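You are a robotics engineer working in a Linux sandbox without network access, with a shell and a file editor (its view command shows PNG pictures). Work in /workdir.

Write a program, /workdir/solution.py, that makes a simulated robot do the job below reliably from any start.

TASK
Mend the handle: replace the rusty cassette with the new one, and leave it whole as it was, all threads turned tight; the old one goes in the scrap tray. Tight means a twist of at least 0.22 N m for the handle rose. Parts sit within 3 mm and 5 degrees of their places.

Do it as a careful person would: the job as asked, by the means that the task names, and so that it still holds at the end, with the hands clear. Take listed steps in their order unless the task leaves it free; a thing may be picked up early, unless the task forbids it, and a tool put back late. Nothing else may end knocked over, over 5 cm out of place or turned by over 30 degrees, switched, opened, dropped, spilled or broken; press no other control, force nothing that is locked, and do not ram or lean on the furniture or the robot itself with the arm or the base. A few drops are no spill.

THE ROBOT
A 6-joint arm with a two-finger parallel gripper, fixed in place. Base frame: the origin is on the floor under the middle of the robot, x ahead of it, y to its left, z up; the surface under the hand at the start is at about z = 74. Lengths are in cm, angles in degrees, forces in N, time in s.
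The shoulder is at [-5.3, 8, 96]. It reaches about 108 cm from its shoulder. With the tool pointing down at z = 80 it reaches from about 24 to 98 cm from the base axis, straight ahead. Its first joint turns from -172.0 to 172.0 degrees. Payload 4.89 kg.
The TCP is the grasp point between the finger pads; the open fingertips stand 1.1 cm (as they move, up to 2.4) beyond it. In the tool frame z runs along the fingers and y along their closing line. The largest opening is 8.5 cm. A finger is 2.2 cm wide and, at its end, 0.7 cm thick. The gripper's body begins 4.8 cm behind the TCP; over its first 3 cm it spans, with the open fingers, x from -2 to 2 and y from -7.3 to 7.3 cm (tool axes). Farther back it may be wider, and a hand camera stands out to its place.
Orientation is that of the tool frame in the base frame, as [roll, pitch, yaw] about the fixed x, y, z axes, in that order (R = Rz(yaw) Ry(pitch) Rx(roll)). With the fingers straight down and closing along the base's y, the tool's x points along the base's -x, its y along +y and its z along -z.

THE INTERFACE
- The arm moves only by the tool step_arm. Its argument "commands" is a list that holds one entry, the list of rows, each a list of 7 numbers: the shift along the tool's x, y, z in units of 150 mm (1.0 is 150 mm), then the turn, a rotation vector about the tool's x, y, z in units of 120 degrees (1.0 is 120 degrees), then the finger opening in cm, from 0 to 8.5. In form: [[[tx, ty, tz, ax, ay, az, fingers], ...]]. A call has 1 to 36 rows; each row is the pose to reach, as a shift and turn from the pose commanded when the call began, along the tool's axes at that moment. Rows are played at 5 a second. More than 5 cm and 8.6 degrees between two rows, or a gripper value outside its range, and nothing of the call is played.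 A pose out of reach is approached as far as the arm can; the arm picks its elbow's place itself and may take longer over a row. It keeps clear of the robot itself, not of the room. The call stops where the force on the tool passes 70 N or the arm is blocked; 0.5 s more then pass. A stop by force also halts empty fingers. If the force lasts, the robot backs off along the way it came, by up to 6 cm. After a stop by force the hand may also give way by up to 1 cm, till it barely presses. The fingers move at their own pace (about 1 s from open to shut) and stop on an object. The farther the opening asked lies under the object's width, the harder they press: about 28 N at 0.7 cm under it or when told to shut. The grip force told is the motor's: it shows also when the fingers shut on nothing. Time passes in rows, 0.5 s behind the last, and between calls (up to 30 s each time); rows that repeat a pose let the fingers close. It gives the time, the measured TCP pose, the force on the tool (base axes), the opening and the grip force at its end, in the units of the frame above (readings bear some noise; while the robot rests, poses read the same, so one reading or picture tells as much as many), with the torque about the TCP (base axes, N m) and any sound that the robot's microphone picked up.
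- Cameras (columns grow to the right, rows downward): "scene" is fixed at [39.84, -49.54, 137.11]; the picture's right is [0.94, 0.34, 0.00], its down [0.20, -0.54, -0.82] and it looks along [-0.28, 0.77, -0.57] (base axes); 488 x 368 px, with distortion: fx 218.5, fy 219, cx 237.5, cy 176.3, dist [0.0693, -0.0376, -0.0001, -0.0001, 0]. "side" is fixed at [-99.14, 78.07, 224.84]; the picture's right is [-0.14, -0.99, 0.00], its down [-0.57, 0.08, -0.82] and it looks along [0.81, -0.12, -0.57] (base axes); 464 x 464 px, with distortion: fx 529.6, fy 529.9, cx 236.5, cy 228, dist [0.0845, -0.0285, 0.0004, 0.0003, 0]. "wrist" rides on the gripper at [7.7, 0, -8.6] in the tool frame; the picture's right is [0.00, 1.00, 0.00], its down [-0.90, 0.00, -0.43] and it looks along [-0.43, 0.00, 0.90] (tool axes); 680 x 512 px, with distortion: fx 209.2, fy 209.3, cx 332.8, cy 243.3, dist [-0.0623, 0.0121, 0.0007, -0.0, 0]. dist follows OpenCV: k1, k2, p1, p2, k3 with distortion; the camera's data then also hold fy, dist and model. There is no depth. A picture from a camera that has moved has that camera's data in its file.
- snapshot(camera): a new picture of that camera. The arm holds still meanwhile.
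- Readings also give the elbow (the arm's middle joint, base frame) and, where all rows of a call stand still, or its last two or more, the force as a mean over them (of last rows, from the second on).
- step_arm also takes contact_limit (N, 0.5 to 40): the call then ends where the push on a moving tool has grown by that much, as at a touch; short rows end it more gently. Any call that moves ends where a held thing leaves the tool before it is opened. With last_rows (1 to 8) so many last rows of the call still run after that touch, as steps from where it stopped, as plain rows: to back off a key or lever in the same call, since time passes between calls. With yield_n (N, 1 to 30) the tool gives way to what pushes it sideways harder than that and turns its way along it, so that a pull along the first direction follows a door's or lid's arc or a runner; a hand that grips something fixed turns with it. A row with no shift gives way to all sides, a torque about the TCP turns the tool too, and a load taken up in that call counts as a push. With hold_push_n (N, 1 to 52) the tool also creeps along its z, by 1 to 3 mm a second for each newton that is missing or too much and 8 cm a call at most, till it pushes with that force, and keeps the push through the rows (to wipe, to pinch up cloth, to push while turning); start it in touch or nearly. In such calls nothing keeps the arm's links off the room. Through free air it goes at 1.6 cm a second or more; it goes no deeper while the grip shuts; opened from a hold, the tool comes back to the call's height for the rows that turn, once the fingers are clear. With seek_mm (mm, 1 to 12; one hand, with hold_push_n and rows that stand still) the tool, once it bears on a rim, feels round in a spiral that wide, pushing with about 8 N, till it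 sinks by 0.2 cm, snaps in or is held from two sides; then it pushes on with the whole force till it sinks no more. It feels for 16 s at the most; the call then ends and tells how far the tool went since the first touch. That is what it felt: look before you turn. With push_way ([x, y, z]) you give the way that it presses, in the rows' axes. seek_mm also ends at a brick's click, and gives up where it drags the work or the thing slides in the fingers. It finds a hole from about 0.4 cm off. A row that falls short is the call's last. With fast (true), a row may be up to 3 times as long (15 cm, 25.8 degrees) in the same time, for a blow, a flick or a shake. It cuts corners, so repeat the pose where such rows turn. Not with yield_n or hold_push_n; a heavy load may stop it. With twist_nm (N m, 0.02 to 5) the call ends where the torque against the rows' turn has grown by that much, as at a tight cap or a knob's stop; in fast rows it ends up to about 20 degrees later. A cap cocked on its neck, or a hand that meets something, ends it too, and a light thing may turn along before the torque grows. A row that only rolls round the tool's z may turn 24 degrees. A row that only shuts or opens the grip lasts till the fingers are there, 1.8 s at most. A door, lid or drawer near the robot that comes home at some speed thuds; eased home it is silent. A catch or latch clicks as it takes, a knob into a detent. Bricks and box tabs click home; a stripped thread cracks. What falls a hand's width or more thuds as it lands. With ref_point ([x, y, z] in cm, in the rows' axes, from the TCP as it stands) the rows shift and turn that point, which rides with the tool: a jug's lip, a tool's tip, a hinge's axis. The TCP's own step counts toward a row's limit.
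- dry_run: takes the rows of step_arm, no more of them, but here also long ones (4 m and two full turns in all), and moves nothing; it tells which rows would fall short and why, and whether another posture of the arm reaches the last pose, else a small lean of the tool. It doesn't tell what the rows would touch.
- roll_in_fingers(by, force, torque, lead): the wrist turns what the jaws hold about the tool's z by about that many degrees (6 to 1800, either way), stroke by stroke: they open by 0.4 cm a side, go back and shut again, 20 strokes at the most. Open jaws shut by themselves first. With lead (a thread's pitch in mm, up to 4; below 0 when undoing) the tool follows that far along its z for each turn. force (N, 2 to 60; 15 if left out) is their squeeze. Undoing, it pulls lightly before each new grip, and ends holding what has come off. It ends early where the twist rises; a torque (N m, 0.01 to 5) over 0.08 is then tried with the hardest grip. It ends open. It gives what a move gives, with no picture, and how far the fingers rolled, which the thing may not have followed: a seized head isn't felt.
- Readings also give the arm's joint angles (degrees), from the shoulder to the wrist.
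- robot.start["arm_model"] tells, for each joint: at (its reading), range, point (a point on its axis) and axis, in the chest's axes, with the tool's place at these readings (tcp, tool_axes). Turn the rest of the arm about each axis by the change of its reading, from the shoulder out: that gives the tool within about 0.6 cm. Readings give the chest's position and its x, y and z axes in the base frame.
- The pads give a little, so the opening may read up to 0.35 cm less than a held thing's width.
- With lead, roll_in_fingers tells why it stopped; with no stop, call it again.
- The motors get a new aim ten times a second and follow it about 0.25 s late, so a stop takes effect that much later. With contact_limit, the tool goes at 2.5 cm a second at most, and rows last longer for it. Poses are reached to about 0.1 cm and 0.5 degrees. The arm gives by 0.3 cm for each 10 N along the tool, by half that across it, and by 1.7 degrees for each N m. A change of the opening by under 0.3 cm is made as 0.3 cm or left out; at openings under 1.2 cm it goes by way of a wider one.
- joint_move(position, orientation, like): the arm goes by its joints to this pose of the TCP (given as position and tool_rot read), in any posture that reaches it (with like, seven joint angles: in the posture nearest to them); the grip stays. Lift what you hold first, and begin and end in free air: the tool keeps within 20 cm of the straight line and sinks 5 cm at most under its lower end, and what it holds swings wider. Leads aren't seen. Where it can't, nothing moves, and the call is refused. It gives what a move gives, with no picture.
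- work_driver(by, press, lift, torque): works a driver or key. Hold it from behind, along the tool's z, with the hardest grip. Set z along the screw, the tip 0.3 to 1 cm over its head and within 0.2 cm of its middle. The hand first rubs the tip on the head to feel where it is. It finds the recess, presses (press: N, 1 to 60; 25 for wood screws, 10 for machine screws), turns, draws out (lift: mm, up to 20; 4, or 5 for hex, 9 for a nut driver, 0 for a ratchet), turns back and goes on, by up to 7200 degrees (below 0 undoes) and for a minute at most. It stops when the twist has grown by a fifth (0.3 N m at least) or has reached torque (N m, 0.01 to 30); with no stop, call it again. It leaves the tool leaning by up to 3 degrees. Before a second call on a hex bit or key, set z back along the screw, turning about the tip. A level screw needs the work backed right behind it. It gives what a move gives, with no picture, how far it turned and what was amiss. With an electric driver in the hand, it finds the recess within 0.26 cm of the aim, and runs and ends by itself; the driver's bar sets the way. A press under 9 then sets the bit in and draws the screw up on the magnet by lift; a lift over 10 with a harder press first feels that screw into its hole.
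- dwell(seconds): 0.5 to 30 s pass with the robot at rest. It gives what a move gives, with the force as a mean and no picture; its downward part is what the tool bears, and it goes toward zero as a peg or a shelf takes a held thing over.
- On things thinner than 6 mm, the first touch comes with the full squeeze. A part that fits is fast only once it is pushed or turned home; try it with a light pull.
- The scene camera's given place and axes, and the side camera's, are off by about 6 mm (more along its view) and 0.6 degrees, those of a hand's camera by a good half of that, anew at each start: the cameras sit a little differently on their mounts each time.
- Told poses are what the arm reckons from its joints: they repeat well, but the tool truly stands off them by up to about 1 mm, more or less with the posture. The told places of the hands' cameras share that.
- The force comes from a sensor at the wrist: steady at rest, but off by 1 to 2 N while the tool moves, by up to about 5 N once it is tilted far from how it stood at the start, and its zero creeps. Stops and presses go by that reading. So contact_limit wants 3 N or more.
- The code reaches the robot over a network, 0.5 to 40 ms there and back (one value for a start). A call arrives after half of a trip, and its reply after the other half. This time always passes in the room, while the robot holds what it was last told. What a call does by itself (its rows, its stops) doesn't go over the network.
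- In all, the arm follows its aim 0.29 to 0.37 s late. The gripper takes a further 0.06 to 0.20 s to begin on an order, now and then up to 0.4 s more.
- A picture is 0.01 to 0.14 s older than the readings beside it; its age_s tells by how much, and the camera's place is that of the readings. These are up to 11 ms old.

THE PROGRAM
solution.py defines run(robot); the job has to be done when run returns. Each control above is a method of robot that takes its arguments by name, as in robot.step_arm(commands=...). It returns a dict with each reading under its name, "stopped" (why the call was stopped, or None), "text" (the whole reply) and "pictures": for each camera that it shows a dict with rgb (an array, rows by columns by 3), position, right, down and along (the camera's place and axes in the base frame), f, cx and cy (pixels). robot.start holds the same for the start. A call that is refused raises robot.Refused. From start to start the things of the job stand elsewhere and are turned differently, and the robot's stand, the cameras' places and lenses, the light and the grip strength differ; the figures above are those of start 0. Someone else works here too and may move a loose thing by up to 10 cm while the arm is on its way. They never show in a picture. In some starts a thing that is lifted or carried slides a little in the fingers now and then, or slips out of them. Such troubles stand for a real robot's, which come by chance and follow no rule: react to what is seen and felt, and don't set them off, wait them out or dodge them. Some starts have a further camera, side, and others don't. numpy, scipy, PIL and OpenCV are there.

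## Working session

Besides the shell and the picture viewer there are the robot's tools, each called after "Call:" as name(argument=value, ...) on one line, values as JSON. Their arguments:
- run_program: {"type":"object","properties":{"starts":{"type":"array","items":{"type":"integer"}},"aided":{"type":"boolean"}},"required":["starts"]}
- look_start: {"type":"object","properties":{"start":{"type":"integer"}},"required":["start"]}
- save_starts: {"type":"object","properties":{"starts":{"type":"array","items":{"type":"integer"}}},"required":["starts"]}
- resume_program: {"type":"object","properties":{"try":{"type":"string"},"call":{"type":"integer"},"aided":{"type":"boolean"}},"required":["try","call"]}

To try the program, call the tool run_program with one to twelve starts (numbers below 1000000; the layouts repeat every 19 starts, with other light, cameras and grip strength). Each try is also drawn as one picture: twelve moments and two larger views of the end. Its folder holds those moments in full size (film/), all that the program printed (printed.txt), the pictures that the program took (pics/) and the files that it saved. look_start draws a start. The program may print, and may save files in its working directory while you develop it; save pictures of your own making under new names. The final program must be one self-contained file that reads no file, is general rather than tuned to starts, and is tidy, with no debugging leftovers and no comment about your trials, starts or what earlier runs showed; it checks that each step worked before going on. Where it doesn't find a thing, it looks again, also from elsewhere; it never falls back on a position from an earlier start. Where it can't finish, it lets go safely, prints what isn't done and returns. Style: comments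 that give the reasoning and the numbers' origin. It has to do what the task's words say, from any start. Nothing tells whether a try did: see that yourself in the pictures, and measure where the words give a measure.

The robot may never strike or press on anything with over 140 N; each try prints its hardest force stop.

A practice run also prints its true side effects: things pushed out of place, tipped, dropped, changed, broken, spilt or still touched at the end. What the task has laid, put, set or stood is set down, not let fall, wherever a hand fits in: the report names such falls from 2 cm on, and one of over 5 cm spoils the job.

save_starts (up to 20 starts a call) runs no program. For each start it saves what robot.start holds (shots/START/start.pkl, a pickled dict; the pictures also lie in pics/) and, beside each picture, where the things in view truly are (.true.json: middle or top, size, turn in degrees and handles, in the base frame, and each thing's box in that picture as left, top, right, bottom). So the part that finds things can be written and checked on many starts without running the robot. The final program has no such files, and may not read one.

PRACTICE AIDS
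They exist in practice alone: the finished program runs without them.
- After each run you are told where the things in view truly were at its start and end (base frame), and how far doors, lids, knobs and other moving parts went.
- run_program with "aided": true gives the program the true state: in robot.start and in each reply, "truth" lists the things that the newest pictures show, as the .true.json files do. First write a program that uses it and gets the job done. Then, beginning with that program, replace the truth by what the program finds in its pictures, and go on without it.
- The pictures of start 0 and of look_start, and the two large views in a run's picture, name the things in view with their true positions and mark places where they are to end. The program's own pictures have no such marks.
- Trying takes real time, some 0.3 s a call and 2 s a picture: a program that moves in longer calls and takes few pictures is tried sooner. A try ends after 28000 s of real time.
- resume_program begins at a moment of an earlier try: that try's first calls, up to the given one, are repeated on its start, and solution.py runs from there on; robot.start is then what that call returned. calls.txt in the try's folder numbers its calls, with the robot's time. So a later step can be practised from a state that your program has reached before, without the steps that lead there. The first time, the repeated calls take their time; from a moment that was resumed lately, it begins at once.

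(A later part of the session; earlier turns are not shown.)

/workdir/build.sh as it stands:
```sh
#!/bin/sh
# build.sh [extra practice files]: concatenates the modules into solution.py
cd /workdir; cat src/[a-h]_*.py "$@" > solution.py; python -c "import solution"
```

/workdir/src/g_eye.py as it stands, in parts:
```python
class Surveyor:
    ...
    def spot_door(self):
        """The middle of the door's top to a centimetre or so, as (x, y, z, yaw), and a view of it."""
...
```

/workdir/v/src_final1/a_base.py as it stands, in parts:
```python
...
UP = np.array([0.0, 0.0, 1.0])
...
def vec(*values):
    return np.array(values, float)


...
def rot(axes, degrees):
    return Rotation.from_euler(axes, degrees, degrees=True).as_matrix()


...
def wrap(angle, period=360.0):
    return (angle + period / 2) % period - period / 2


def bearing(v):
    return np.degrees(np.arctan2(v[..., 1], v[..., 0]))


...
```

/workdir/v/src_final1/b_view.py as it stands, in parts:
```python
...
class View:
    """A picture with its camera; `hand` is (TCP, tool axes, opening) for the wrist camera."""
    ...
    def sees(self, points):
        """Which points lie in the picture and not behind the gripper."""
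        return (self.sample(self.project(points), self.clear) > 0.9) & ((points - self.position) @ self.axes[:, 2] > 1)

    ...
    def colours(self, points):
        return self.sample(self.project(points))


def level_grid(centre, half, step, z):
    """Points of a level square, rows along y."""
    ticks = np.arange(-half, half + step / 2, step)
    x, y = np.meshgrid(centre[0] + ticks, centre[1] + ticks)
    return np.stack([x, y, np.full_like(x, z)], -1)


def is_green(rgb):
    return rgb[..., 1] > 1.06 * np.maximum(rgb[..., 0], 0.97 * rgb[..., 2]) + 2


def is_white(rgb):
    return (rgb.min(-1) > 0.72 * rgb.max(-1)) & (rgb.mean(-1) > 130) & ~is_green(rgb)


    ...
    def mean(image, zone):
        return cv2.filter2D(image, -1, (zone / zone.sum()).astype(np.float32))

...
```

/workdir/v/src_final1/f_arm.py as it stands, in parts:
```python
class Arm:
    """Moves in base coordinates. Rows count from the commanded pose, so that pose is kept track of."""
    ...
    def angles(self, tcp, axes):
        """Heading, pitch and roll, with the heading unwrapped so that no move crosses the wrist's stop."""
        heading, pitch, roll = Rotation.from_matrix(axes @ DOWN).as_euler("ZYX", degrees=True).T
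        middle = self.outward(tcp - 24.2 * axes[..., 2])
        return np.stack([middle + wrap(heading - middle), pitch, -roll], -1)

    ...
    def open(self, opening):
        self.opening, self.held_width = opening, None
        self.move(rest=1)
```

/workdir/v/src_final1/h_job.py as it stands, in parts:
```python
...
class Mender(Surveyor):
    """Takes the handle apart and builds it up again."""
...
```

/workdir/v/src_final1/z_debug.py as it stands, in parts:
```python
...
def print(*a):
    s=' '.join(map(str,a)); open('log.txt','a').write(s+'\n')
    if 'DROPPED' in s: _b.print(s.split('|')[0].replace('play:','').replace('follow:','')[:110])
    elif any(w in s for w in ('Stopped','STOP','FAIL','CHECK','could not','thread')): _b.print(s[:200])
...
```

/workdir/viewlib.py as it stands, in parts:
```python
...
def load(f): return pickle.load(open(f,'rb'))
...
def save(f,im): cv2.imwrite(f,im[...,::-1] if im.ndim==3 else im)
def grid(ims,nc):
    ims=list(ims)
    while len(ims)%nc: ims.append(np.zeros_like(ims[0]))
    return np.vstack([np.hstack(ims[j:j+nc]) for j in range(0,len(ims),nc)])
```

View /workdir/runs/043_start106/film.png

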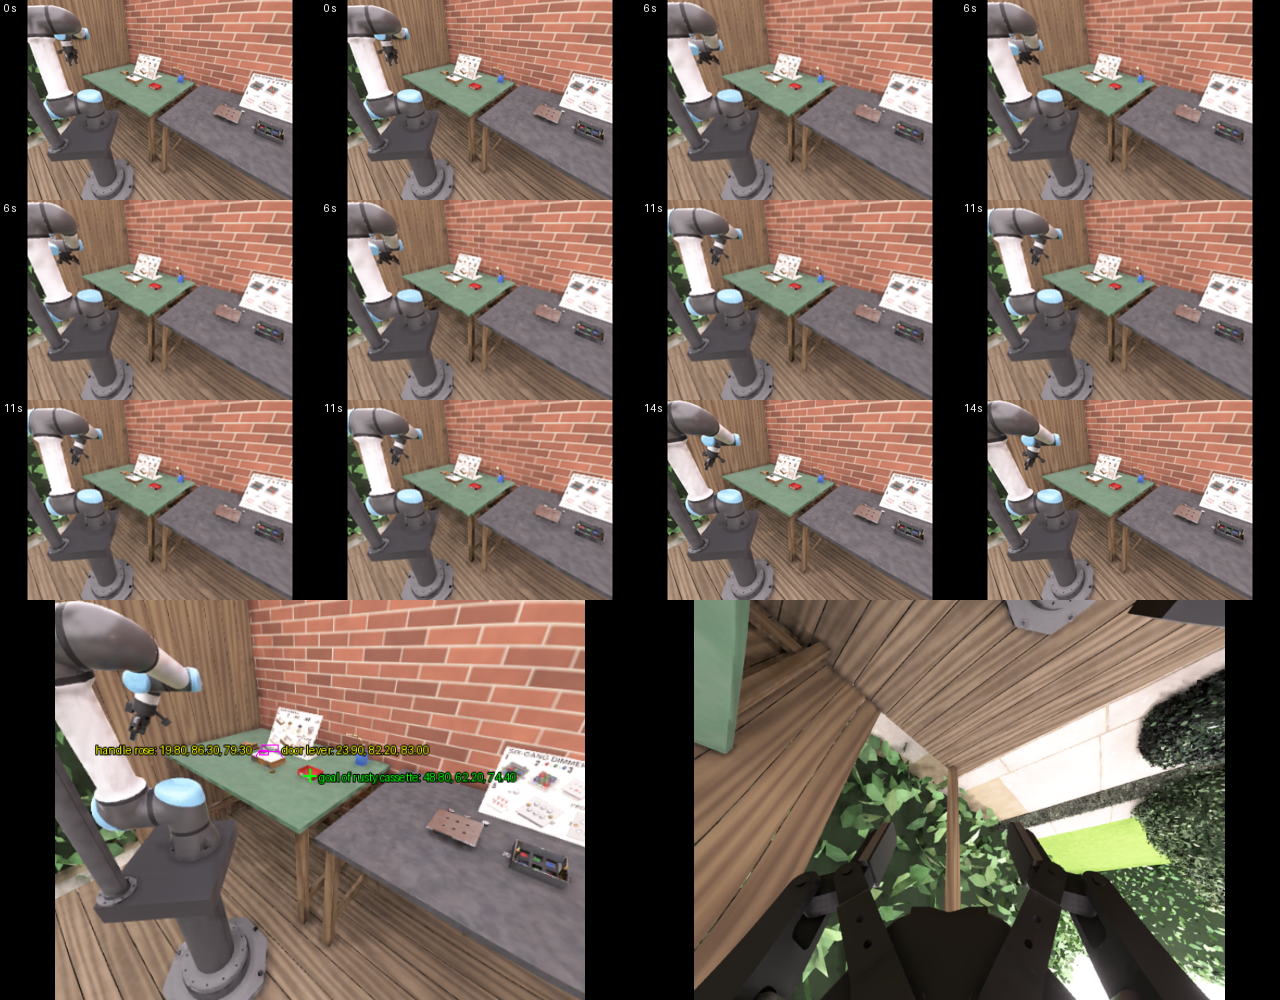

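```bash
cd /workdir && cat > src/y_text.py <<'EOF'

_play0=Arm.play
def _p(self,poses,**k):
    print('CALL',len(poses),self.tcp.round(1),self.angles(self.tcp,self.axes).round(),'->',poses[-1][0].round(1),self.angles(*poses[-1]).round(),'first',self.angles(*poses[0]).round())
    r=_play0(self,poses,**k); print('   ',self.reading['stopped'],self.reading['joint angles'],[l for l in self.reading['text'].splitlines() if 'reach' in l or 'short' in l or 'allow' in l or 'row' in l]); return r
Arm.play=_p
_dc=door_candidates
def door_candidates(*a):
    r=_dc(*a); print('cands',np.round(r,2).tolist()); return r
def run(robot):
    try: Mender(robot).spot_door()
    except robot.Refused as e: print(e)
EOF
./build.sh src/y_text.py
```

```text
(no output)
```

Call:
run_program(starts=[106], aided=true)

```text
start 106: the program ran to its end; ended at 14 s after 11 calls; force stops 0; side effects: none; picture: runs/044_start106/film.png
truly, at the start (base frame, cm): cassette middle [26.1, 67.6, 74.4], turned -33.0 degrees; handle rose middle [19.8, 86.3, 79.3], turned -45.0 degrees; door lever middle [23.9, 82.2, 83.0], turned -45.0 degrees; lev scrap top [48.8, 62.2, 74.4], turned -45.0 degrees
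truly, at the end (base frame, cm): handle rose middle [19.8, 86.3, 79.3], turned -45.0 degrees; door lever middle [23.9, 82.2, 83.0], turned -45.0 degrees; lev scrap top [48.8, 62.2, 74.4], turned -45.0 degrees
CALL 1 [-24.8  49.5 105.7] [ 0.  0. -0.] -> [-24.8  49.5 105.7] [ 0.  0. -0.] first [ 0.  0. -0.]
    None [108.6, 11.2, 0.0, 90.2, 101.5, 90.0, 108.6] ["joints allow a turn about the tool's z of: [60.0, -280.0]"]
cands [[0.34, 51.01, 87.01, 35.0], [0.27, 21.01, 87.01, 0.0], [0.25, -42.99, 10.01, 130.0]]
CALL 5 [-24.8  49.5 105.7] [ 0.  0. -0.] -> [-24.8  49.5 105.7] [ -1. -30.  -0.] first [-0. -7. -0.]
    None [119.0, 21.9, 0.0, 76.8, 82.5, 115.5, 123.8] ["joints allow a turn about the tool's z of: [50.0, -300.0]"]
CALL 11 [-24.8  49.5 105.7] [ -1. -30.  -0.] -> [-24.8  49.5 105.7] [ 74. -30.  -0.] first [  6. -30.  -0.]
    None [117.0, 5.4, 0.0, 108.0, 136.5, 110.2, 39.0] ["joints allow a turn about the tool's z of: [130.0, -210.0]"]
CALL 10 [-24.8  49.5 105.7] [ 74. -30.  -0.] -> [-24.8  49.5 105.7] [144. -30.  -0.] first [ 82. -30.  -0.]
    None [100.0, 0.1, 0.0, 113.5, 136.6, 69.9, -39.4] ["joints allow a turn about the tool's z of: [210.0, -130.0]"]
CALL 11 [-24.8  49.5 105.7] [144. -30.  -0.] -> [-24.8  49.5 105.7] [219. -30.  -0.] first [151. -30.  -0.]
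    None [97.8, 15.5, 0.0, 85.4, 84.2, 64.4, -124.7] ["joints allow a turn about the tool's z of: [300.0, -50.0]"]
cands [[0.49, -18.99, -76.99, 90.0], [0.39, 22.01, 83.01, 135.0], [0.27, -18.99, -60.99, 90.0]]
CALL 20 [-24.8  49.5 105.7] [219. -30.  -0.] -> [-19.7  -1.8 105.7] [-293.  -25.   -0.] first [211. -30.  -0.]
    None [96.4, -7.4, 0.0, 113.9, 106.1, 60.8, -91.1] ["out of reach, approached as far as the arm can: row 5 (row 5: the arm would meet the robot's body; short by 2.3 cm and 7.0 degrees)", "joints allow a turn about the tool's z of: [260.0, -80.0]"]
CALL 20 [-23.7  38.8 105.8] [187. -29.  -0.] -> [-14.5 -53.1 105.7] [-85. -21.  -0.] first [-301.  -25.   -0.]
row 1 steps farther than a row can; nothing moved
```

```bash
cd /workdir && python - <<'EOF'
from PIL import Image
import glob
fs=sorted(glob.glob('runs/044_start106/pics/*.png')); print(fs)
ims=[Image.open(f).convert('RGB').resize((480,360)) for f in fs]
W=Image.new('RGB',(480*4,720))
for i,im in enumerate(ims[:8]): W.paste(im,(480*(i%4),360*(i//4)))
W.save('v/x.png')
EOF
ls shots | tr '\n' ' '; cat viewlib.py | head -40
```

```text
['runs/044_start106/pics/000_scene.png', 'runs/044_start106/pics/000_side.png', 'runs/044_start106/pics/000_wrist.png', 'runs/044_start106/pics/003_wrist.png', 'runs/044_start106/pics/006_wrist.png', 'runs/044_start106/pics/008_wrist.png', 'runs/044_start106/pics/011_wrist.png']
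0 1 10 11 12 13 14 15 16 17 18 2 3 4 5 6 7 8 9 import pickle, cv2, numpy as np
def load(f): return pickle.load(open(f,'rb'))
def project(pic,P):
    P=np.atleast_2d(np.asarray(P,float))-pic['position']
    z=P@pic['along']; x=P@pic['right']/z; y=P@pic['down']/z
    k1,k2,p1,p2,k3=pic['dist']; r2=x*x+y*y; d=1+k1*r2+k2*r2*r2+k3*r2**3
    xd=x*d+2*p1*x*y+p2*(r2+2*x*x); yd=y*d+p1*(r2+2*y*y)+2*p2*x*y
    return np.stack([pic['f']*xd+pic['cx'],pic['fy']*yd+pic['cy']],-1)
def ortho(pic,c,u,v,w,h,res):
    xs=(np.arange(int(w/res))-int(w/res)/2+.5)*res; ys=(np.arange(int(h/res))-int(h/res)/2+.5)*res
    X,Y=np.meshgrid(xs,ys)
    P=np.array(c)+X[...,None]*np.array(u)+Y[...,None]*np.array(v)
    q=project(pic,P.reshape(-1,3)).reshape(*X.shape,2).astype(np.float32)
    return cv2.remap(pic['rgb'],q[...,0],q[...,1],cv2.INTER_CUBIC)
def save(f,im): cv2.imwrite(f,im[...,::-1] if im.ndim==3 else im)
def grid(ims,nc):
    ims=list(ims)
    while len(ims)%nc: ims.append(np.zeros_like(ims[0]))
    return np.vstack([np.hstack(ims[j:j+nc]) for j in range(0,len(ims),nc)])
```

View /workdir/v/x.png

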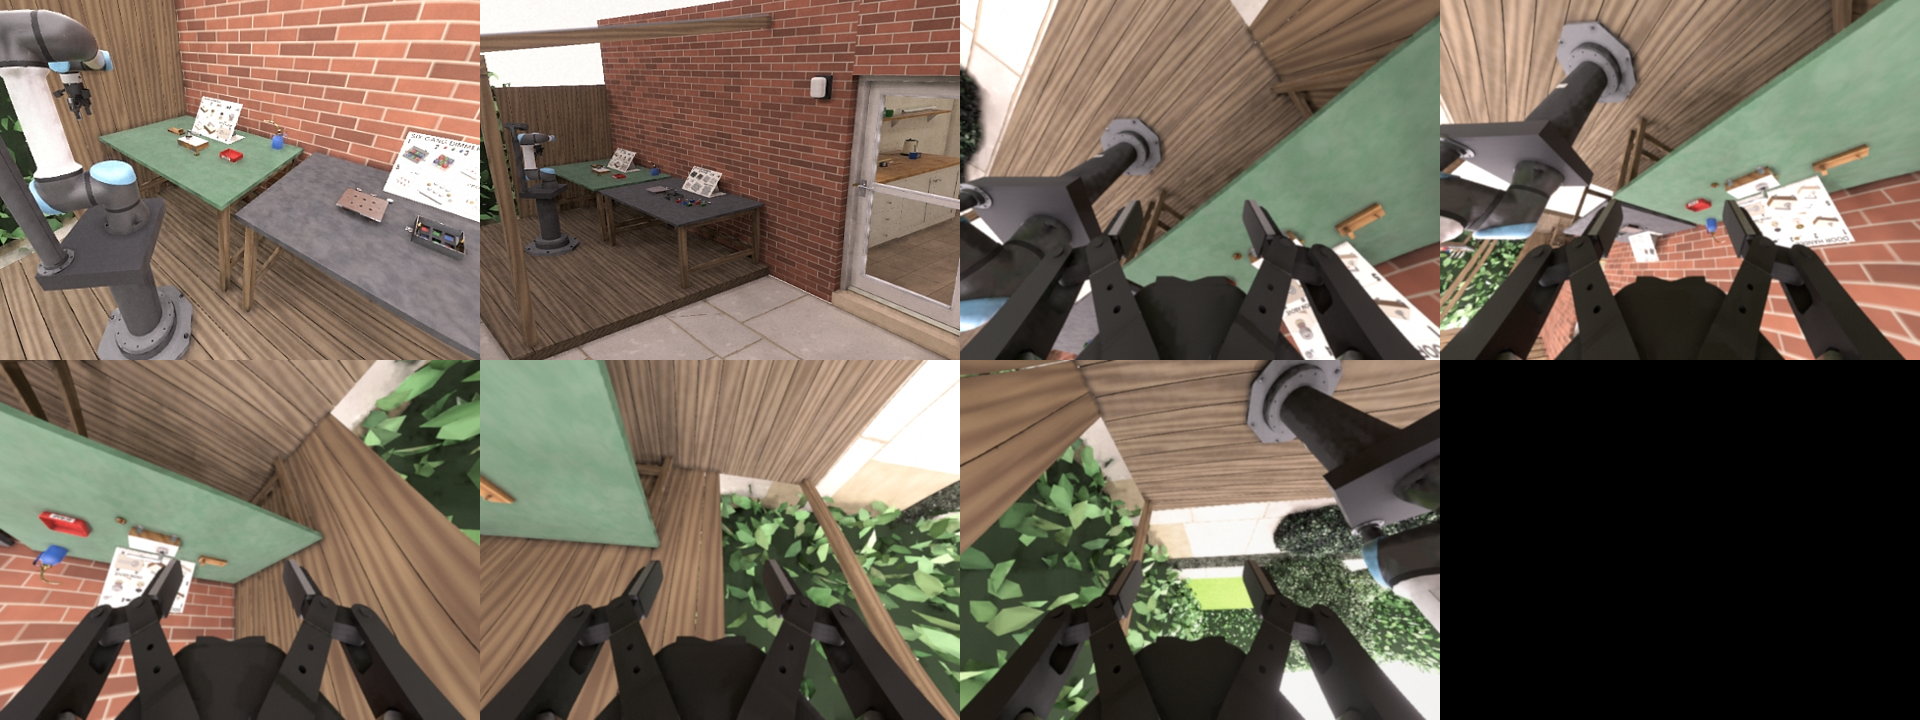

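Call:
save_starts(starts=[106,200,201,202,203,204,205,206,207,208,209,210,211,212,213,214,215,216,217,218])

```text
shots/106: start.pkl, pics/000_scene.true.json, pics/000_wrist.true.json, pics/000_side.true.json
shots/200: start.pkl, pics/000_scene.true.json, pics/000_wrist.true.json, pics/000_side.true.json
shots/201: start.pkl, pics/000_scene.true.json, pics/000_wrist.true.json, pics/000_side.true.json
shots/202: start.pkl, pics/000_scene.true.json, pics/000_wrist.true.json, pics/000_side.true.json
shots/203: start.pkl, pics/000_scene.true.json, pics/000_wrist.true.json, pics/000_side.true.json
shots/204: start.pkl, pics/000_scene.true.json, pics/000_wrist.true.json, pics/000_side.true.json
shots/205: start.pkl, pics/000_scene.true.json, pics/000_wrist.true.json, pics/000_side.true.json
shots/206: start.pkl, pics/000_scene.true.json, pics/000_wrist.true.json, pics/000_side.true.json
shots/207: start.pkl, pics/000_scene.true.json, pics/000_wrist.true.json, pics/000_side.true.json
shots/208: start.pkl, pics/000_scene.true.json, pics/000_wrist.true.json, pics/000_side.true.json
shots/209: start.pkl, pics/000_scene.true.json, pics/000_wrist.true.json, pics/000_side.true.json
shots/210: start.pkl, pics/000_scene.true.json, pics/000_wrist.true.json, pics/000_side.true.json
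shots/211: start.pkl, pics/000_scene.true.json, pics/000_wrist.true.json, pics/000_side.true.json
shots/212: start.pkl, pics/000_scene.true.json, pics/000_wrist.true.json, pics/000_side.true.json
shots/213: start.pkl, pics/000_scene.true.json, pics/000_wrist.true.json, pics/000_side.true.json
shots/214: start.pkl, pics/000_scene.true.json, pics/000_wrist.true.json, pics/000_side.true.json
shots/215: start.pkl, pics/000_scene.true.json, pics/000_wrist.true.json, pics/000_side.true.json
shots/216: start.pkl, pics/000_scene.true.json, pics/000_wrist.true.json, pics/000_side.true.json
shots/217: start.pkl, pics/000_scene.true.json, pics/000_wrist.true.json, pics/000_side.true.json
shots/218: start.pkl, pics/000_scene.true.json, pics/000_wrist.true.json, pics/000_side.true.json
```

Call:
save_starts(starts=[219,220,221,222,223,224,225,226,227,228,229,230,231,232,233,234,235,236,237,238])

```text
shots/219: start.pkl, pics/000_scene.true.json, pics/000_wrist.true.json, pics/000_side.true.json
shots/220: start.pkl, pics/000_scene.true.json, pics/000_wrist.true.json, pics/000_side.true.json
shots/221: start.pkl, pics/000_scene.true.json, pics/000_wrist.true.json, pics/000_side.true.json
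shots/222: start.pkl, pics/000_scene.true.json, pics/000_wrist.true.json, pics/000_side.true.json
shots/223: start.pkl, pics/000_scene.true.json, pics/000_wrist.true.json, pics/000_side.true.json
shots/224: start.pkl, pics/000_scene.true.json, pics/000_wrist.true.json, pics/000_side.true.json
shots/225: start.pkl, pics/000_scene.true.json, pics/000_wrist.true.json, pics/000_side.true.json
shots/226: start.pkl, pics/000_scene.true.json, pics/000_wrist.true.json, pics/000_side.true.json
shots/227: start.pkl, pics/000_scene.true.json, pics/000_wrist.true.json, pics/000_side.true.json
shots/228: start.pkl, pics/000_scene.true.json, pics/000_wrist.true.json, pics/000_side.true.json
shots/229: start.pkl, pics/000_scene.true.json, pics/000_wrist.true.json, pics/000_side.true.json
shots/230: start.pkl, pics/000_scene.true.json, pics/000_wrist.true.json, pics/000_side.true.json
shots/231: start.pkl, pics/000_scene.true.json, pics/000_wrist.true.json, pics/000_side.true.json
shots/232: start.pkl, pics/000_scene.true.json, pics/000_wrist.true.json, pics/000_side.true.json
shots/233: start.pkl, pics/000_scene.true.json, pics/000_wrist.true.json, pics/000_side.true.json
shots/234: start.pkl, pics/000_scene.true.json, pics/000_wrist.true.json, pics/000_side.true.json
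shots/235: start.pkl, pics/000_scene.true.json, pics/000_wrist.true.json, pics/000_side.true.json
shots/236: start.pkl, pics/000_scene.true.json, pics/000_wrist.true.json, pics/000_side.true.json
shots/237: start.pkl, pics/000_scene.true.json, pics/000_wrist.true.json, pics/000_side.true.json
shots/238: start.pkl, pics/000_scene.true.json, pics/000_wrist.true.json, pics/000_side.true.json
```

```bash
cd /workdir && cat > t29.py <<'EOF'
from dev import *
def starts():
    out={}
    for n in sorted(map(int,os.listdir('shots'))):
        s=pickle.load(open(f'shots/{n}/start.pkl','rb')); tr={}
        for f in glob.glob(f'shots/{n}/pics/*.true.json'):
            j=json.load(open(f)); j=j if isinstance(j,list) else j.get('things') or j.get('objects') or list(j.values())[0]
            for o in j: tr[o['name']]=o
        out[n]=s,tr
    return out
S=starts()
DOOR={}
for n,(s,tr) in S.items():
    if 'handle rose' in tr: o=tr['handle rose']; DOOR[n%19]=vec(*o['centre'])+4*rot('z',o['yaw'])[:,0]
def start_views(s):
    class R: start=s
    arm=Arm(R)
    return arm,[View(p,(*arm.measured,8.5) if k=='wrist' else None) for k,p in s['pictures'].items()]
if __name__=='__main__':
  for n in sorted(S,key=lambda n:(n%19,n)):
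    s,tr=S[n]; arm,vs=start_views(s); d=DOOR[n%19]
    c=np.array(door_candidates(vs,arm.base,105,1.0)); e=np.linalg.norm(c[:,1:3]-d[:2],axis=1)
    print(n%19,n,arm.tcp.round(),'base',arm.base.round(),'swing',wrap(bearing(d-arm.base)-bearing(arm.tcp-arm.base)).round(),'r',np.linalg.norm((arm.tcp-arm.base)[:2]).round(),c[:,0],e.round(), '' if e[0]<8 else 'X')
EOF
python t29.py
```

```text
0 0 [ 18.  41. 104.] base [ 6.  0. 96.] swing 6.0 r 42.0 [0.66 0.4  0.32] [ 1. 29. 27.] 
0 209 [ 27.  57. 103.] base [ 6.  0. 96.] swing 9.0 r 61.0 [0.74 0.33 0.2 ] [ 1. 23. 37.] 
0 228 [-15.  46. 111.] base [ 6.  0. 96.] swing -36.0 r 51.0 [0.65 0.34 0.29] [  1. 109.  26.] 
1 1 [ 11.  59. 105.] base [ 6.  0. 96.] swing -2.0 r 59.0 [0.78 0.28 0.23] [ 1. 29. 57.] 
1 210 [  2.  46. 109.] base [ 6.  0. 96.] swing -13.0 r 46.0 [0.74 0.49 0.32] [ 1. 50. 29.] 
1 229 [ 24.  51. 113.] base [ 6.  0. 96.] swing 12.0 r 54.0 [0.74 0.32 0.27] [ 1. 23. 29.] 
2 2 [-17.  51. 103.] base [ 6.  0. 96.] swing -33.0 r 56.0 [0.58 0.41 0.3 ] [ 2. 34. 24.] 
2 211 [ 13.  48. 112.] base [ 6. -0. 96.] swing -1.0 r 49.0 [0.72 0.4  0.35] [ 0. 50. 34.] 
2 230 [ 11.  58. 108.] base [ 6.  0. 96.] swing -3.0 r 58.0 [0.76 0.35 0.32] [ 0. 36. 24.] 
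3 3 [ 29.  53. 107.] base [ 6.  0. 96.] swing 14.0 r 58.0 [0.75 0.57 0.43] [ 0. 49. 41.] 
3 212 [ -1.  59. 110.] base [ 6.  0. 96.] swing -17.0 r 59.0 [0.76 0.31 0.28] [ 0. 28. 54.] 
3 231 [ 42.  47. 105.] base [ 6.  0. 96.] swing 27.0 r 59.0 [0.33 0.27 0.27] [35. 47. 32.] X
4 4 [  4.  56. 113.] base [ 6.  0. 96.] swing -12.0 r 56.0 [0.68 0.3  0.28] [ 0. 29. 25.] 
4 213 [ 19.  40. 108.] base [ 6. -0. 96.] swing 8.0 r 42.0 [0.73 0.43 0.3 ] [ 1. 30. 25.] 
4 232 [ 20.  55. 103.] base [ 6.  0. 96.] swing 5.0 r 57.0 [0.8  0.39 0.33] [ 0. 30. 34.] 
5 5 [-15.  54. 103.] base [ 6.  0. 96.] swing -28.0 r 58.0 [0.71 0.48 0.38] [ 1. 24. 46.] 
5 214 [-22.  46. 111.] base [ 6.  0. 96.] swing -39.0 r 54.0 [0.8  0.36 0.32] [ 1. 29. 27.] 
5 233 [ 43.  30. 106.] base [ 6.  0. 96.] swing 44.0 r 48.0 [0.8  0.41 0.35] [  1. 184.  21.] 
6 6 [-11.  54. 109.] base [ 6. -0. 96.] swing -26.0 r 57.0 [0.61 0.39 0.3 ] [ 1. 62. 35.] 
6 215 [ 22.  53. 108.] base [ 6.  0. 96.] swing 9.0 r 55.0 [0.75 0.39 0.18] [ 0. 17. 43.] 
6 234 [ 33.  34. 108.] base [ 6.  0. 96.] swing 29.0 r 44.0 [0.73 0.52 0.36] [ 1. 50. 22.] 
7 7 [ 47.  44. 112.] base [ 6.  0. 96.] swing 30.0 r 60.0 [0.8  0.38 0.37] [ 1. 30. 51.] 
7 216 [ 30.  53. 103.] base [ 6.  0. 96.] swing 11.0 r 59.0 [0.75 0.36 0.36] [ 0. 47. 31.] 
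7 235 [ 36.  46. 106.] base [ 6. -0. 96.] swing 19.0 r 55.0 [0.74 0.41 0.32] [ 0. 43. 49.] 
8 8 [ -5.  43. 103.] base [ 6.  0. 96.] swing -31.0 r 45.0 [0.74 0.31 0.29] [ 1. 57. 31.] 
8 217 [  1.  56. 112.] base [ 6.  0. 96.] swing -23.0 r 56.0 [0.72 0.29 0.28] [ 1. 27. 50.] 
8 236 [-12.  51. 104.] base [ 6. -0. 96.] swing -37.0 r 54.0 [0.46 0.34 0.32] [ 2. 27. 42.] 
9 9 [ 43.  42. 110.] base [ 6.  0. 96.] swing 34.0 r 56.0 [0.83 0.41 0.3 ] [ 1. 33. 29.] 
9 218 [ 34.  45. 108.] base [ 6.  0. 96.] swing 24.0 r 53.0 [0.86 0.41 0.31] [ 1. 31. 28.] 
9 237 [ 13.  50. 111.] base [ 6. -0. 96.] swing 0.0 r 50.0 [0.85 0.35 0.34] [ 1. 35. 28.] 
10 10 [ 29.  41. 111.] base [ 6.  0. 96.] swing 7.0 r 47.0 [0.65 0.29 0.19] [ 1. 30. 79.] 
10 200 [  0.  44. 109.] base [ 6. -0. 96.] swing -29.0 r 45.0 [0.69 0.39 0.33] [ 1. 35. 51.] 
10 219 [ 17.  40. 108.] base [ 6.  0. 96.] swing -6.0 r 42.0 [0.66 0.33 0.16] [ 2. 30. 16.] 
10 238 [ -9.  55. 110.] base [ 6.  0. 96.] swing -37.0 r 57.0 [0.6  0.33 0.24] [ 1. 31. 88.] 
11 11 [ -2.  54. 106.] base [ 6.  0. 96.] swing -20.0 r 55.0 [0.71 0.34 0.23] [ 1. 29. 62.] 
11 106 [-25.  49. 106.] base [ 6.  0. 96.] swing -43.0 r 58.0 [0.34 0.27 0.25] [29.  4. 99.] X
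11 201 [-10.  51. 105.] base [ 6.  0. 96.] swing -29.0 r 53.0 [0.71 0.27 0.24] [ 1. 22. 24.] 
11 220 [ 37.  40. 111.] base [ 6. -0. 96.] swing 26.0 r 50.0 [0.7  0.32 0.25] [ 1. 27. 54.] 
12 12 [ 39.  49. 110.] base [ 6.  0. 96.] swing 25.0 r 59.0 [0.63 0.52 0.3 ] [ 0. 39. 26.] 
12 202 [ 17.  54. 112.] base [ 6.  0. 96.] swing 2.0 r 55.0 [0.78 0.32 0.28] [ 0. 27. 24.] 
12 221 [-24.  47. 112.] base [ 6. -0. 96.] swing -41.0 r 56.0 [0.69 0.34 0.18] [ 1. 26. 69.] 
13 13 [ 30.  35. 106.] base [ 6. -0. 96.] swing 23.0 r 43.0 [0.79 0.48 0.36] [ 1. 47. 27.] 
13 203 [ 35.  54. 110.] base [ 6. -0. 96.] swing 17.0 r 61.0 [0.8  0.38 0.26] [ 1. 24. 23.] 
13 222 [ 51.  30. 107.] base [ 6.  0. 96.] swing 45.0 r 55.0 [0.66 0.38 0.34] [ 1. 44. 27.] 
14 14 [ -8.  57. 103.] base [ 6.  0. 96.] swing -26.0 r 59.0 [0.71 0.4  0.3 ] [ 1. 58. 32.] 
14 204 [-24.  51. 110.] base [ 6.  0. 96.] swing -43.0 r 59.0 [0.73 0.41 0.38] [ 2. 28. 29.] 
14 223 [ -1.  50. 106.] base [ 6.  0. 96.] swing -20.0 r 50.0 [0.75 0.3  0.27] [ 1. 53. 31.] 
15 15 [ 58.  15. 107.] base [ 6.  0. 96.] swing 53.0 r 54.0 [0.71 0.41 0.27] [ 1. 25. 48.] 
15 205 [ 41.  17. 108.] base [ 6.  0. 96.] swing 44.0 r 39.0 [0.65 0.55 0.44] [ 0. 36. 37.] 
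15 224 [  2.  50. 103.] base [ 6.  0. 96.] swing -25.0 r 50.0 [0.35 0.3  0.25] [ 33.   0. 111.] X
16 16 [ 13.  49. 104.] base [ 6. -0. 96.] swing 1.0 r 49.0 [0.74 0.46 0.32] [ 1. 29. 26.] 
16 206 [  9.  57. 108.] base [ 6.  0. 96.] swing -4.0 r 58.0 [0.68 0.33 0.3 ] [ 1. 30. 35.] 
16 225 [-18.  44. 112.] base [ 6. -0. 96.] swing -35.0 r 50.0 [0.61 0.38 0.13] [ 2. 28. 20.] 
17 17 [ 13.  56. 105.] base [ 6.  0. 96.] swing 2.0 r 57.0 [0.76 0.38 0.28] [ 0. 32. 24.] 
17 207 [ 17.  57. 111.] base [ 6. -0. 96.] swing 7.0 r 58.0 [0.78 0.3  0.29] [ 0. 32. 24.] 
17 226 [-25.  41. 113.] base [ 6. -0. 96.] swing -42.0 r 51.0 [0.64 0.35 0.28] [ 1. 33. 25.] 
18 18 [ 40.  26. 107.] base [ 6. -0. 96.] swing -2.0 r 43.0 [0.73 0.33 0.25] [ 1. 28. 24.] 
18 208 [ 56.  27. 112.] base [ 6. -0. 96.] swing 8.0 r 57.0 [0.76 0.31 0.29] [ 0. 26. 24.] 
18 227 [ 37.  49. 107.] base [ 6.  0. 96.] swing -21.0 r 58.0 [0.64 0.4  0.23] [ 1. 27. 49.] 
```

```bash
cd /workdir && cat > t30.py <<'EOF'
from t29 import *
import sys
rows=[]
for n in map(int,sys.argv[1:]):
    s,tr=S[n]; arm,vs=start_views(s); d=DOOR[n%19]
    P=level_grid(d,30,.3,78.4)[::-1]; row=[]
    for v in vs+[None]*(3-len(vs)):
        if v is None: row+=[np.zeros((201,201,3),np.uint8)]*2; continue
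        c=v.colours(P); se=v.sees(P)
        row.append(np.uint8(c*(0.4+.6*se[...,None])))
        row.append(np.uint8(np.stack([is_white(c),is_white(c)|is_green(c),is_white(c)],-1)*se[...,None]*255))
        print(n,v.picture['rgb'].shape,np.median(v.colours(d*(1,1,0)+78.4*UP+level_grid((0,0),3,1,0).reshape(-1,3)),0))
    rows.append(np.hstack(row))
save('v/x.png',np.vstack(rows))
EOF
python t30.py 106 231 224 236
```

```text
106 (368, 488, 3) [254.63 253.91 250.76]
106 (512, 680, 3) [45.88 42.19 39.96]
106 (464, 464, 3) [153.   134.49 125.09]
231 (368, 488, 3) [213.76 204.29 207.79]
231 (512, 680, 3) [104.76 151.71 198.9 ]
231 (464, 464, 3) [101.89 104.16 104.97]
224 (368, 488, 3) [238.53 216.67 206.31]
224 (512, 680, 3) [60.03 57.   55.07]
224 (464, 464, 3) [176.14 222.62 154.86]
236 (368, 488, 3) [217.96 201.29 203.03]
236 (512, 680, 3) [93.62 77.81 77.53]
236 (464, 464, 3) [201.14 182.65 181.24]
```

View /workdir/v/x.png

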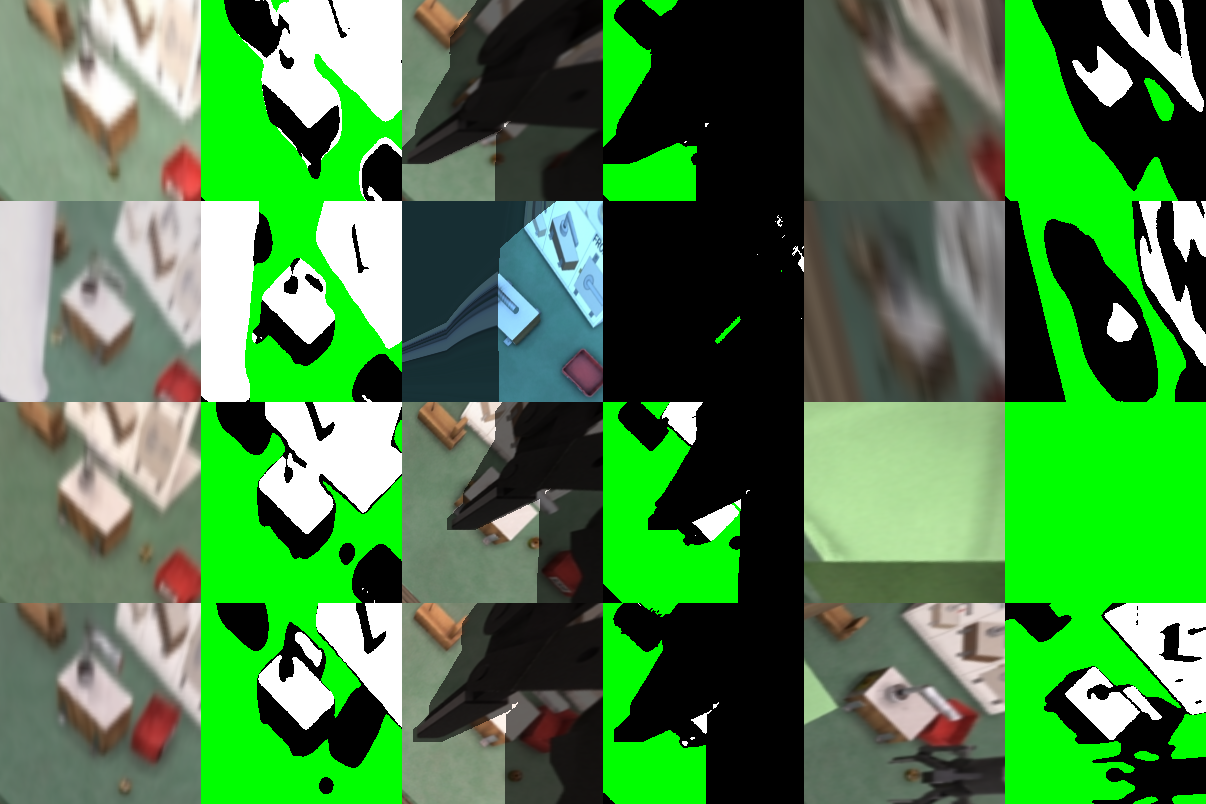

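Call:
save_starts(starts=[239,240,241,242,243,244,245,246,247,248,249,250,251,252,253,254,255,256,257,258])

```text
shots/239: start.pkl, pics/000_scene.true.json, pics/000_wrist.true.json, pics/000_side.true.json
shots/240: start.pkl, pics/000_scene.true.json, pics/000_wrist.true.json, pics/000_side.true.json
shots/241: start.pkl, pics/000_scene.true.json, pics/000_wrist.true.json, pics/000_side.true.json
shots/242: start.pkl, pics/000_scene.true.json, pics/000_wrist.true.json, pics/000_side.true.json
shots/243: start.pkl, pics/000_scene.true.json, pics/000_wrist.true.json, pics/000_side.true.json
shots/244: start.pkl, pics/000_scene.true.json, pics/000_wrist.true.json, pics/000_side.true.json
shots/245: start.pkl, pics/000_scene.true.json, pics/000_wrist.true.json, pics/000_side.true.json
shots/246: start.pkl, pics/000_scene.true.json, pics/000_wrist.true.json, pics/000_side.true.json
shots/247: start.pkl, pics/000_scene.true.json, pics/000_wrist.true.json, pics/000_side.true.json
shots/248: start.pkl, pics/000_scene.true.json, pics/000_wrist.true.json, pics/000_side.true.json
shots/249: start.pkl, pics/000_scene.true.json, pics/000_wrist.true.json, pics/000_side.true.json
shots/250: start.pkl, pics/000_scene.true.json, pics/000_wrist.true.json, pics/000_side.true.json
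shots/251: start.pkl, pics/000_scene.true.json, pics/000_wrist.true.json, pics/000_side.true.json
shots/252: start.pkl, pics/000_scene.true.json, pics/000_wrist.true.json, pics/000_side.true.json
shots/253: start.pkl, pics/000_scene.true.json, pics/000_wrist.true.json
shots/254: start.pkl, pics/000_scene.true.json, pics/000_wrist.true.json, pics/000_side.true.json
shots/255: start.pkl, pics/000_scene.true.json, pics/000_wrist.true.json, pics/000_side.true.json
shots/256: start.pkl, pics/000_scene.true.json, pics/000_wrist.true.json, pics/000_side.true.json
shots/257: start.pkl, pics/000_scene.true.json, pics/000_wrist.true.json, pics/000_side.true.json
shots/258: start.pkl, pics/000_scene.true.json, pics/000_wrist.true.json, pics/000_side.true.json
```

Call:
save_starts(starts=[259,260,261,262,263,264,265,266,267,268,269,270,271,272,273,274,275,276,277,278])

```text
shots/259: start.pkl, pics/000_scene.true.json, pics/000_wrist.true.json, pics/000_side.true.json
shots/260: start.pkl, pics/000_scene.true.json, pics/000_wrist.true.json, pics/000_side.true.json
shots/261: start.pkl, pics/000_scene.true.json, pics/000_wrist.true.json, pics/000_side.true.json
shots/262: start.pkl, pics/000_scene.true.json, pics/000_wrist.true.json, pics/000_side.true.json
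shots/263: start.pkl, pics/000_scene.true.json, pics/000_wrist.true.json, pics/000_side.true.json
shots/264: start.pkl, pics/000_scene.true.json, pics/000_wrist.true.json, pics/000_side.true.json
shots/265: start.pkl, pics/000_scene.true.json, pics/000_wrist.true.json, pics/000_side.true.json
shots/266: start.pkl, pics/000_scene.true.json, pics/000_wrist.true.json, pics/000_side.true.json
shots/267: start.pkl, pics/000_scene.true.json, pics/000_wrist.true.json, pics/000_side.true.json
shots/268: start.pkl, pics/000_scene.true.json, pics/000_wrist.true.json, pics/000_side.true.json
shots/269: start.pkl, pics/000_scene.true.json, pics/000_wrist.true.json, pics/000_side.true.json
shots/270: start.pkl, pics/000_scene.true.json, pics/000_wrist.true.json, pics/000_side.true.json
shots/271: start.pkl, pics/000_scene.true.json, pics/000_wrist.true.json, pics/000_side.true.json
shots/272: start.pkl, pics/000_scene.true.json, pics/000_wrist.true.json, pics/000_side.true.json
shots/273: start.pkl, pics/000_scene.true.json, pics/000_wrist.true.json, pics/000_side.true.json
shots/274: start.pkl, pics/000_scene.true.json, pics/000_wrist.true.json, pics/000_side.true.json
shots/275: start.pkl, pics/000_scene.true.json, pics/000_wrist.true.json, pics/000_side.true.json
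shots/276: start.pkl, pics/000_scene.true.json, pics/000_wrist.true.json, pics/000_side.true.json
shots/277: start.pkl, pics/000_scene.true.json, pics/000_wrist.true.json, pics/000_side.true.json
shots/278: start.pkl, pics/000_scene.true.json, pics/000_wrist.true.json, pics/000_side.true.json
```

```bash
cd /workdir && cat > t31.py <<'EOF'
from t29 import *
ims=[]
for n,(s,tr) in S.items():
    im=cv2.resize(s['pictures']['wrist']['rgb'],(170,128),interpolation=cv2.INTER_AREA).copy()
    cv2.putText(im,str(n),(70,120),0,.5,(255,255,0),1); ims.append(im)
save('v/x.png',grid(ims,11))
EOF
python t31.py
```

```text
(no output)
```

View /workdir/v/x.png

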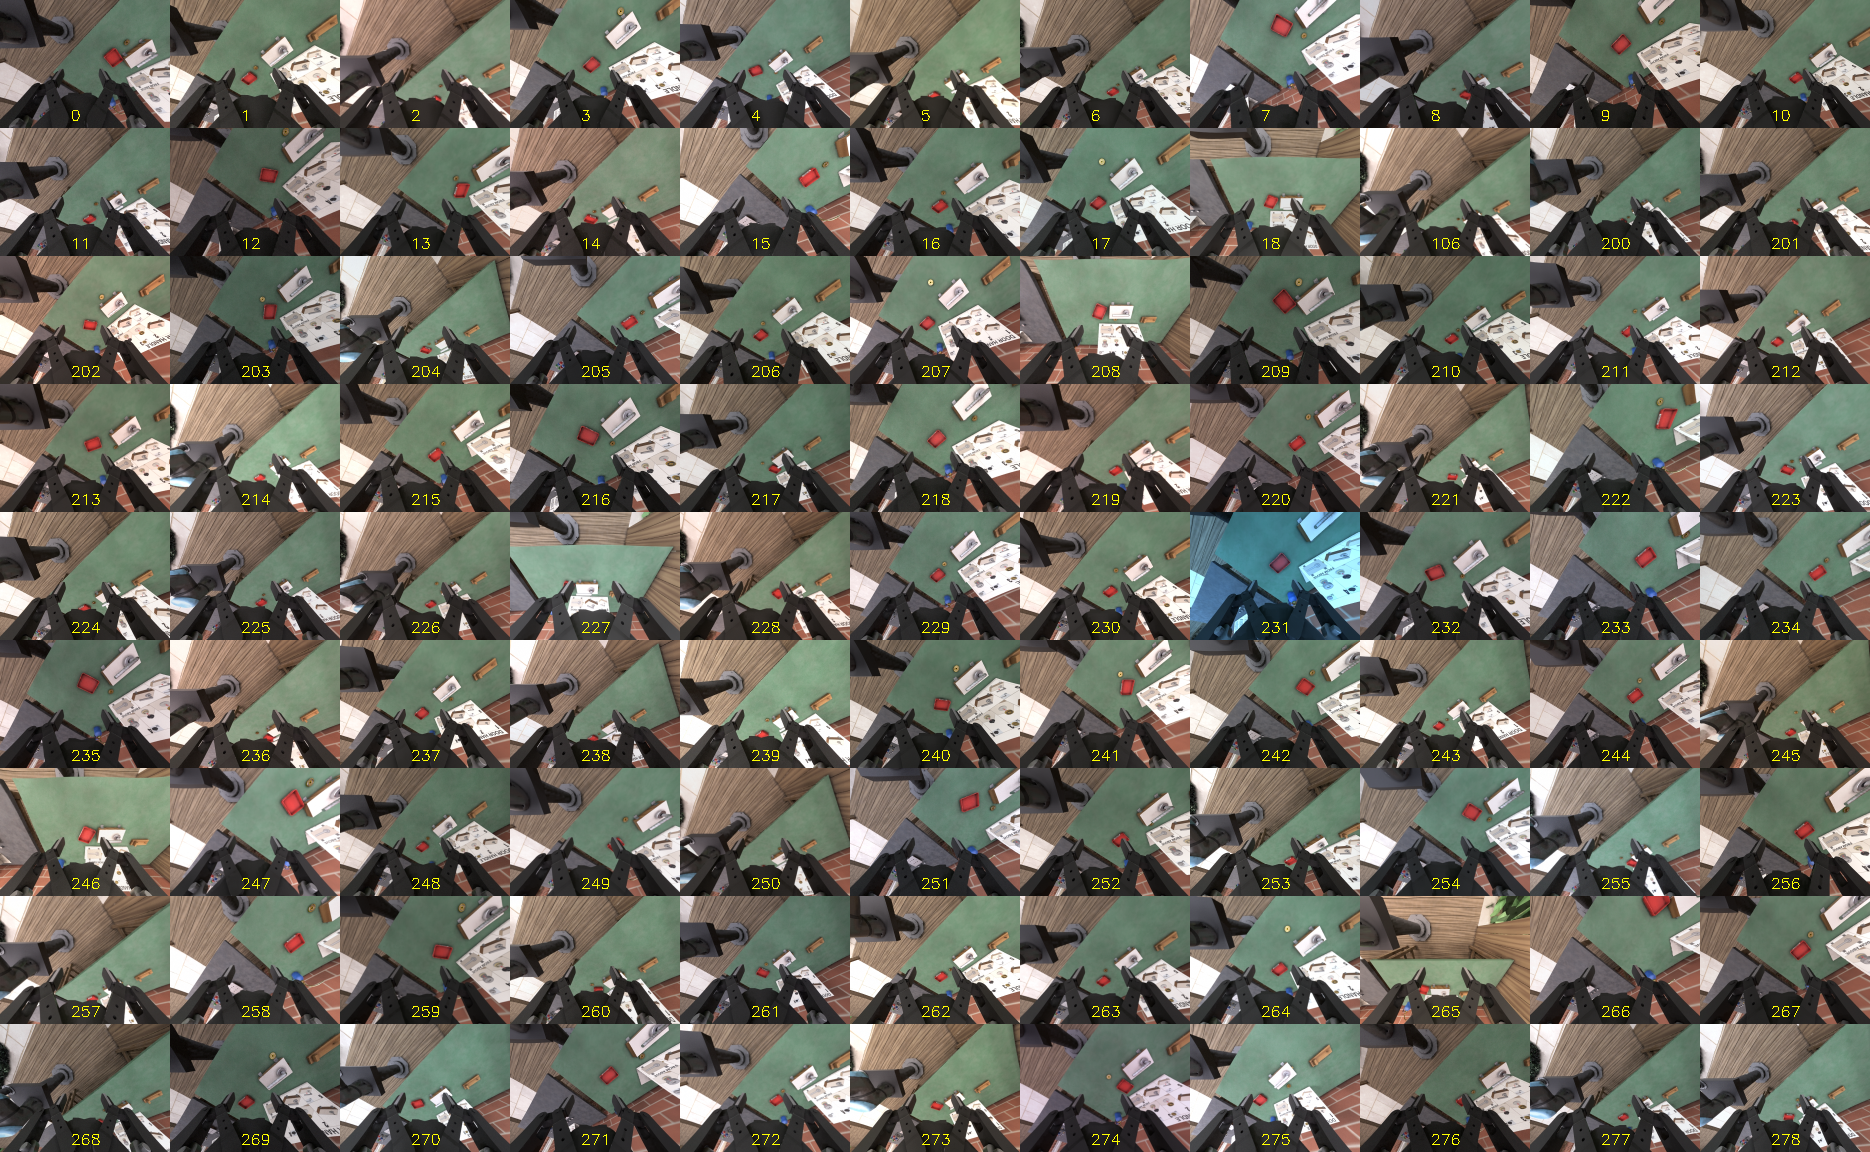

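```bash
cd /workdir && python - <<'EOF'
from PIL import Image
W=Image.new('RGB',(680+488+464,512))
W.paste(Image.open('shots/231/pics/000_wrist.png'),(0,0)); W.paste(Image.open('shots/231/pics/000_scene.png'),(680,0)); W.paste(Image.open('shots/224/pics/000_side.png'),(1168,0)); W.save('v/x.png')
EOF
cat > t32.py <<'EOF'
from t29 import *
R=[]
for n,(s,tr) in S.items():
    arm,vs=start_views(s); v=vs[list(s['pictures']).index('wrist')]
    h,w=v.clear.shape
    m=cv2.erode(np.uint8(v.clear==0),np.ones((25,25)))>0; m[:h*3//4]=0
    g=np.median(v.rgb[m],0); gm=v.rgb[m].mean(0)
    rgb=v.rgb[v.clear>0]; ok=rgb.max(-1)<250; top=rgb[ok]; top=top[top.sum(-1)>np.percentile(top.sum(-1),97)].mean(0)
    P=level_grid(DOOR[n%19],25,1,74).reshape(-1,3); c=v.colours(P)[v.sees(P)]; c=c[(c[:,1]/(c[:,0]+1)>np.percentile(c[:,1]/(c[:,0]+1),60))]; t=np.median(c,0)
    R.append((n,*(g/g[1])[[0,2]],g[1],*(top/top[1])[[0,2]],top[1],*(t/t[1])[[0,2]],t[1],*(t/g/(t/g)[1])[[0,2]]))
R=np.array(R); o=R[:,0]!=231
print('n gripR gripB gripG topR topB topG tabR tabB tabG tab/grip R B')
for f in (np.min,np.mean,np.max,np.std): print(f.__name__,f(R[o],0).round(2))
print(R[~o].round(2), R[R[:,0]==274].round(2))
EOF
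python t32.py
```

```text
n gripR gripB gripG topR topB topG tabR tabB tabG tab/grip R B
min [  0.     0.96   0.89  28.57   0.98   0.88 181.74   0.75   0.78  92.     0.75   0.83]
mean [193.13   1.05   0.98  43.73   1.05   0.98 224.32   0.81   0.84 131.69   0.77   0.86]
max [278.     1.15   1.09  69.32   1.18   1.07 247.14   0.88   0.91 175.34   0.8    0.89]
std [93.58  0.04  0.04  7.62  0.03  0.03 14.7   0.03  0.02 16.09  0.01  0.01]
[[231.     0.58   1.31  43.91   0.7    1.11 221.24   0.5    1.09 125.79   0.85   0.83]] [[274.     1.09   1.09  34.9    1.06   1.07 219.45   0.83   0.91 111.04   0.76   0.83]]
```

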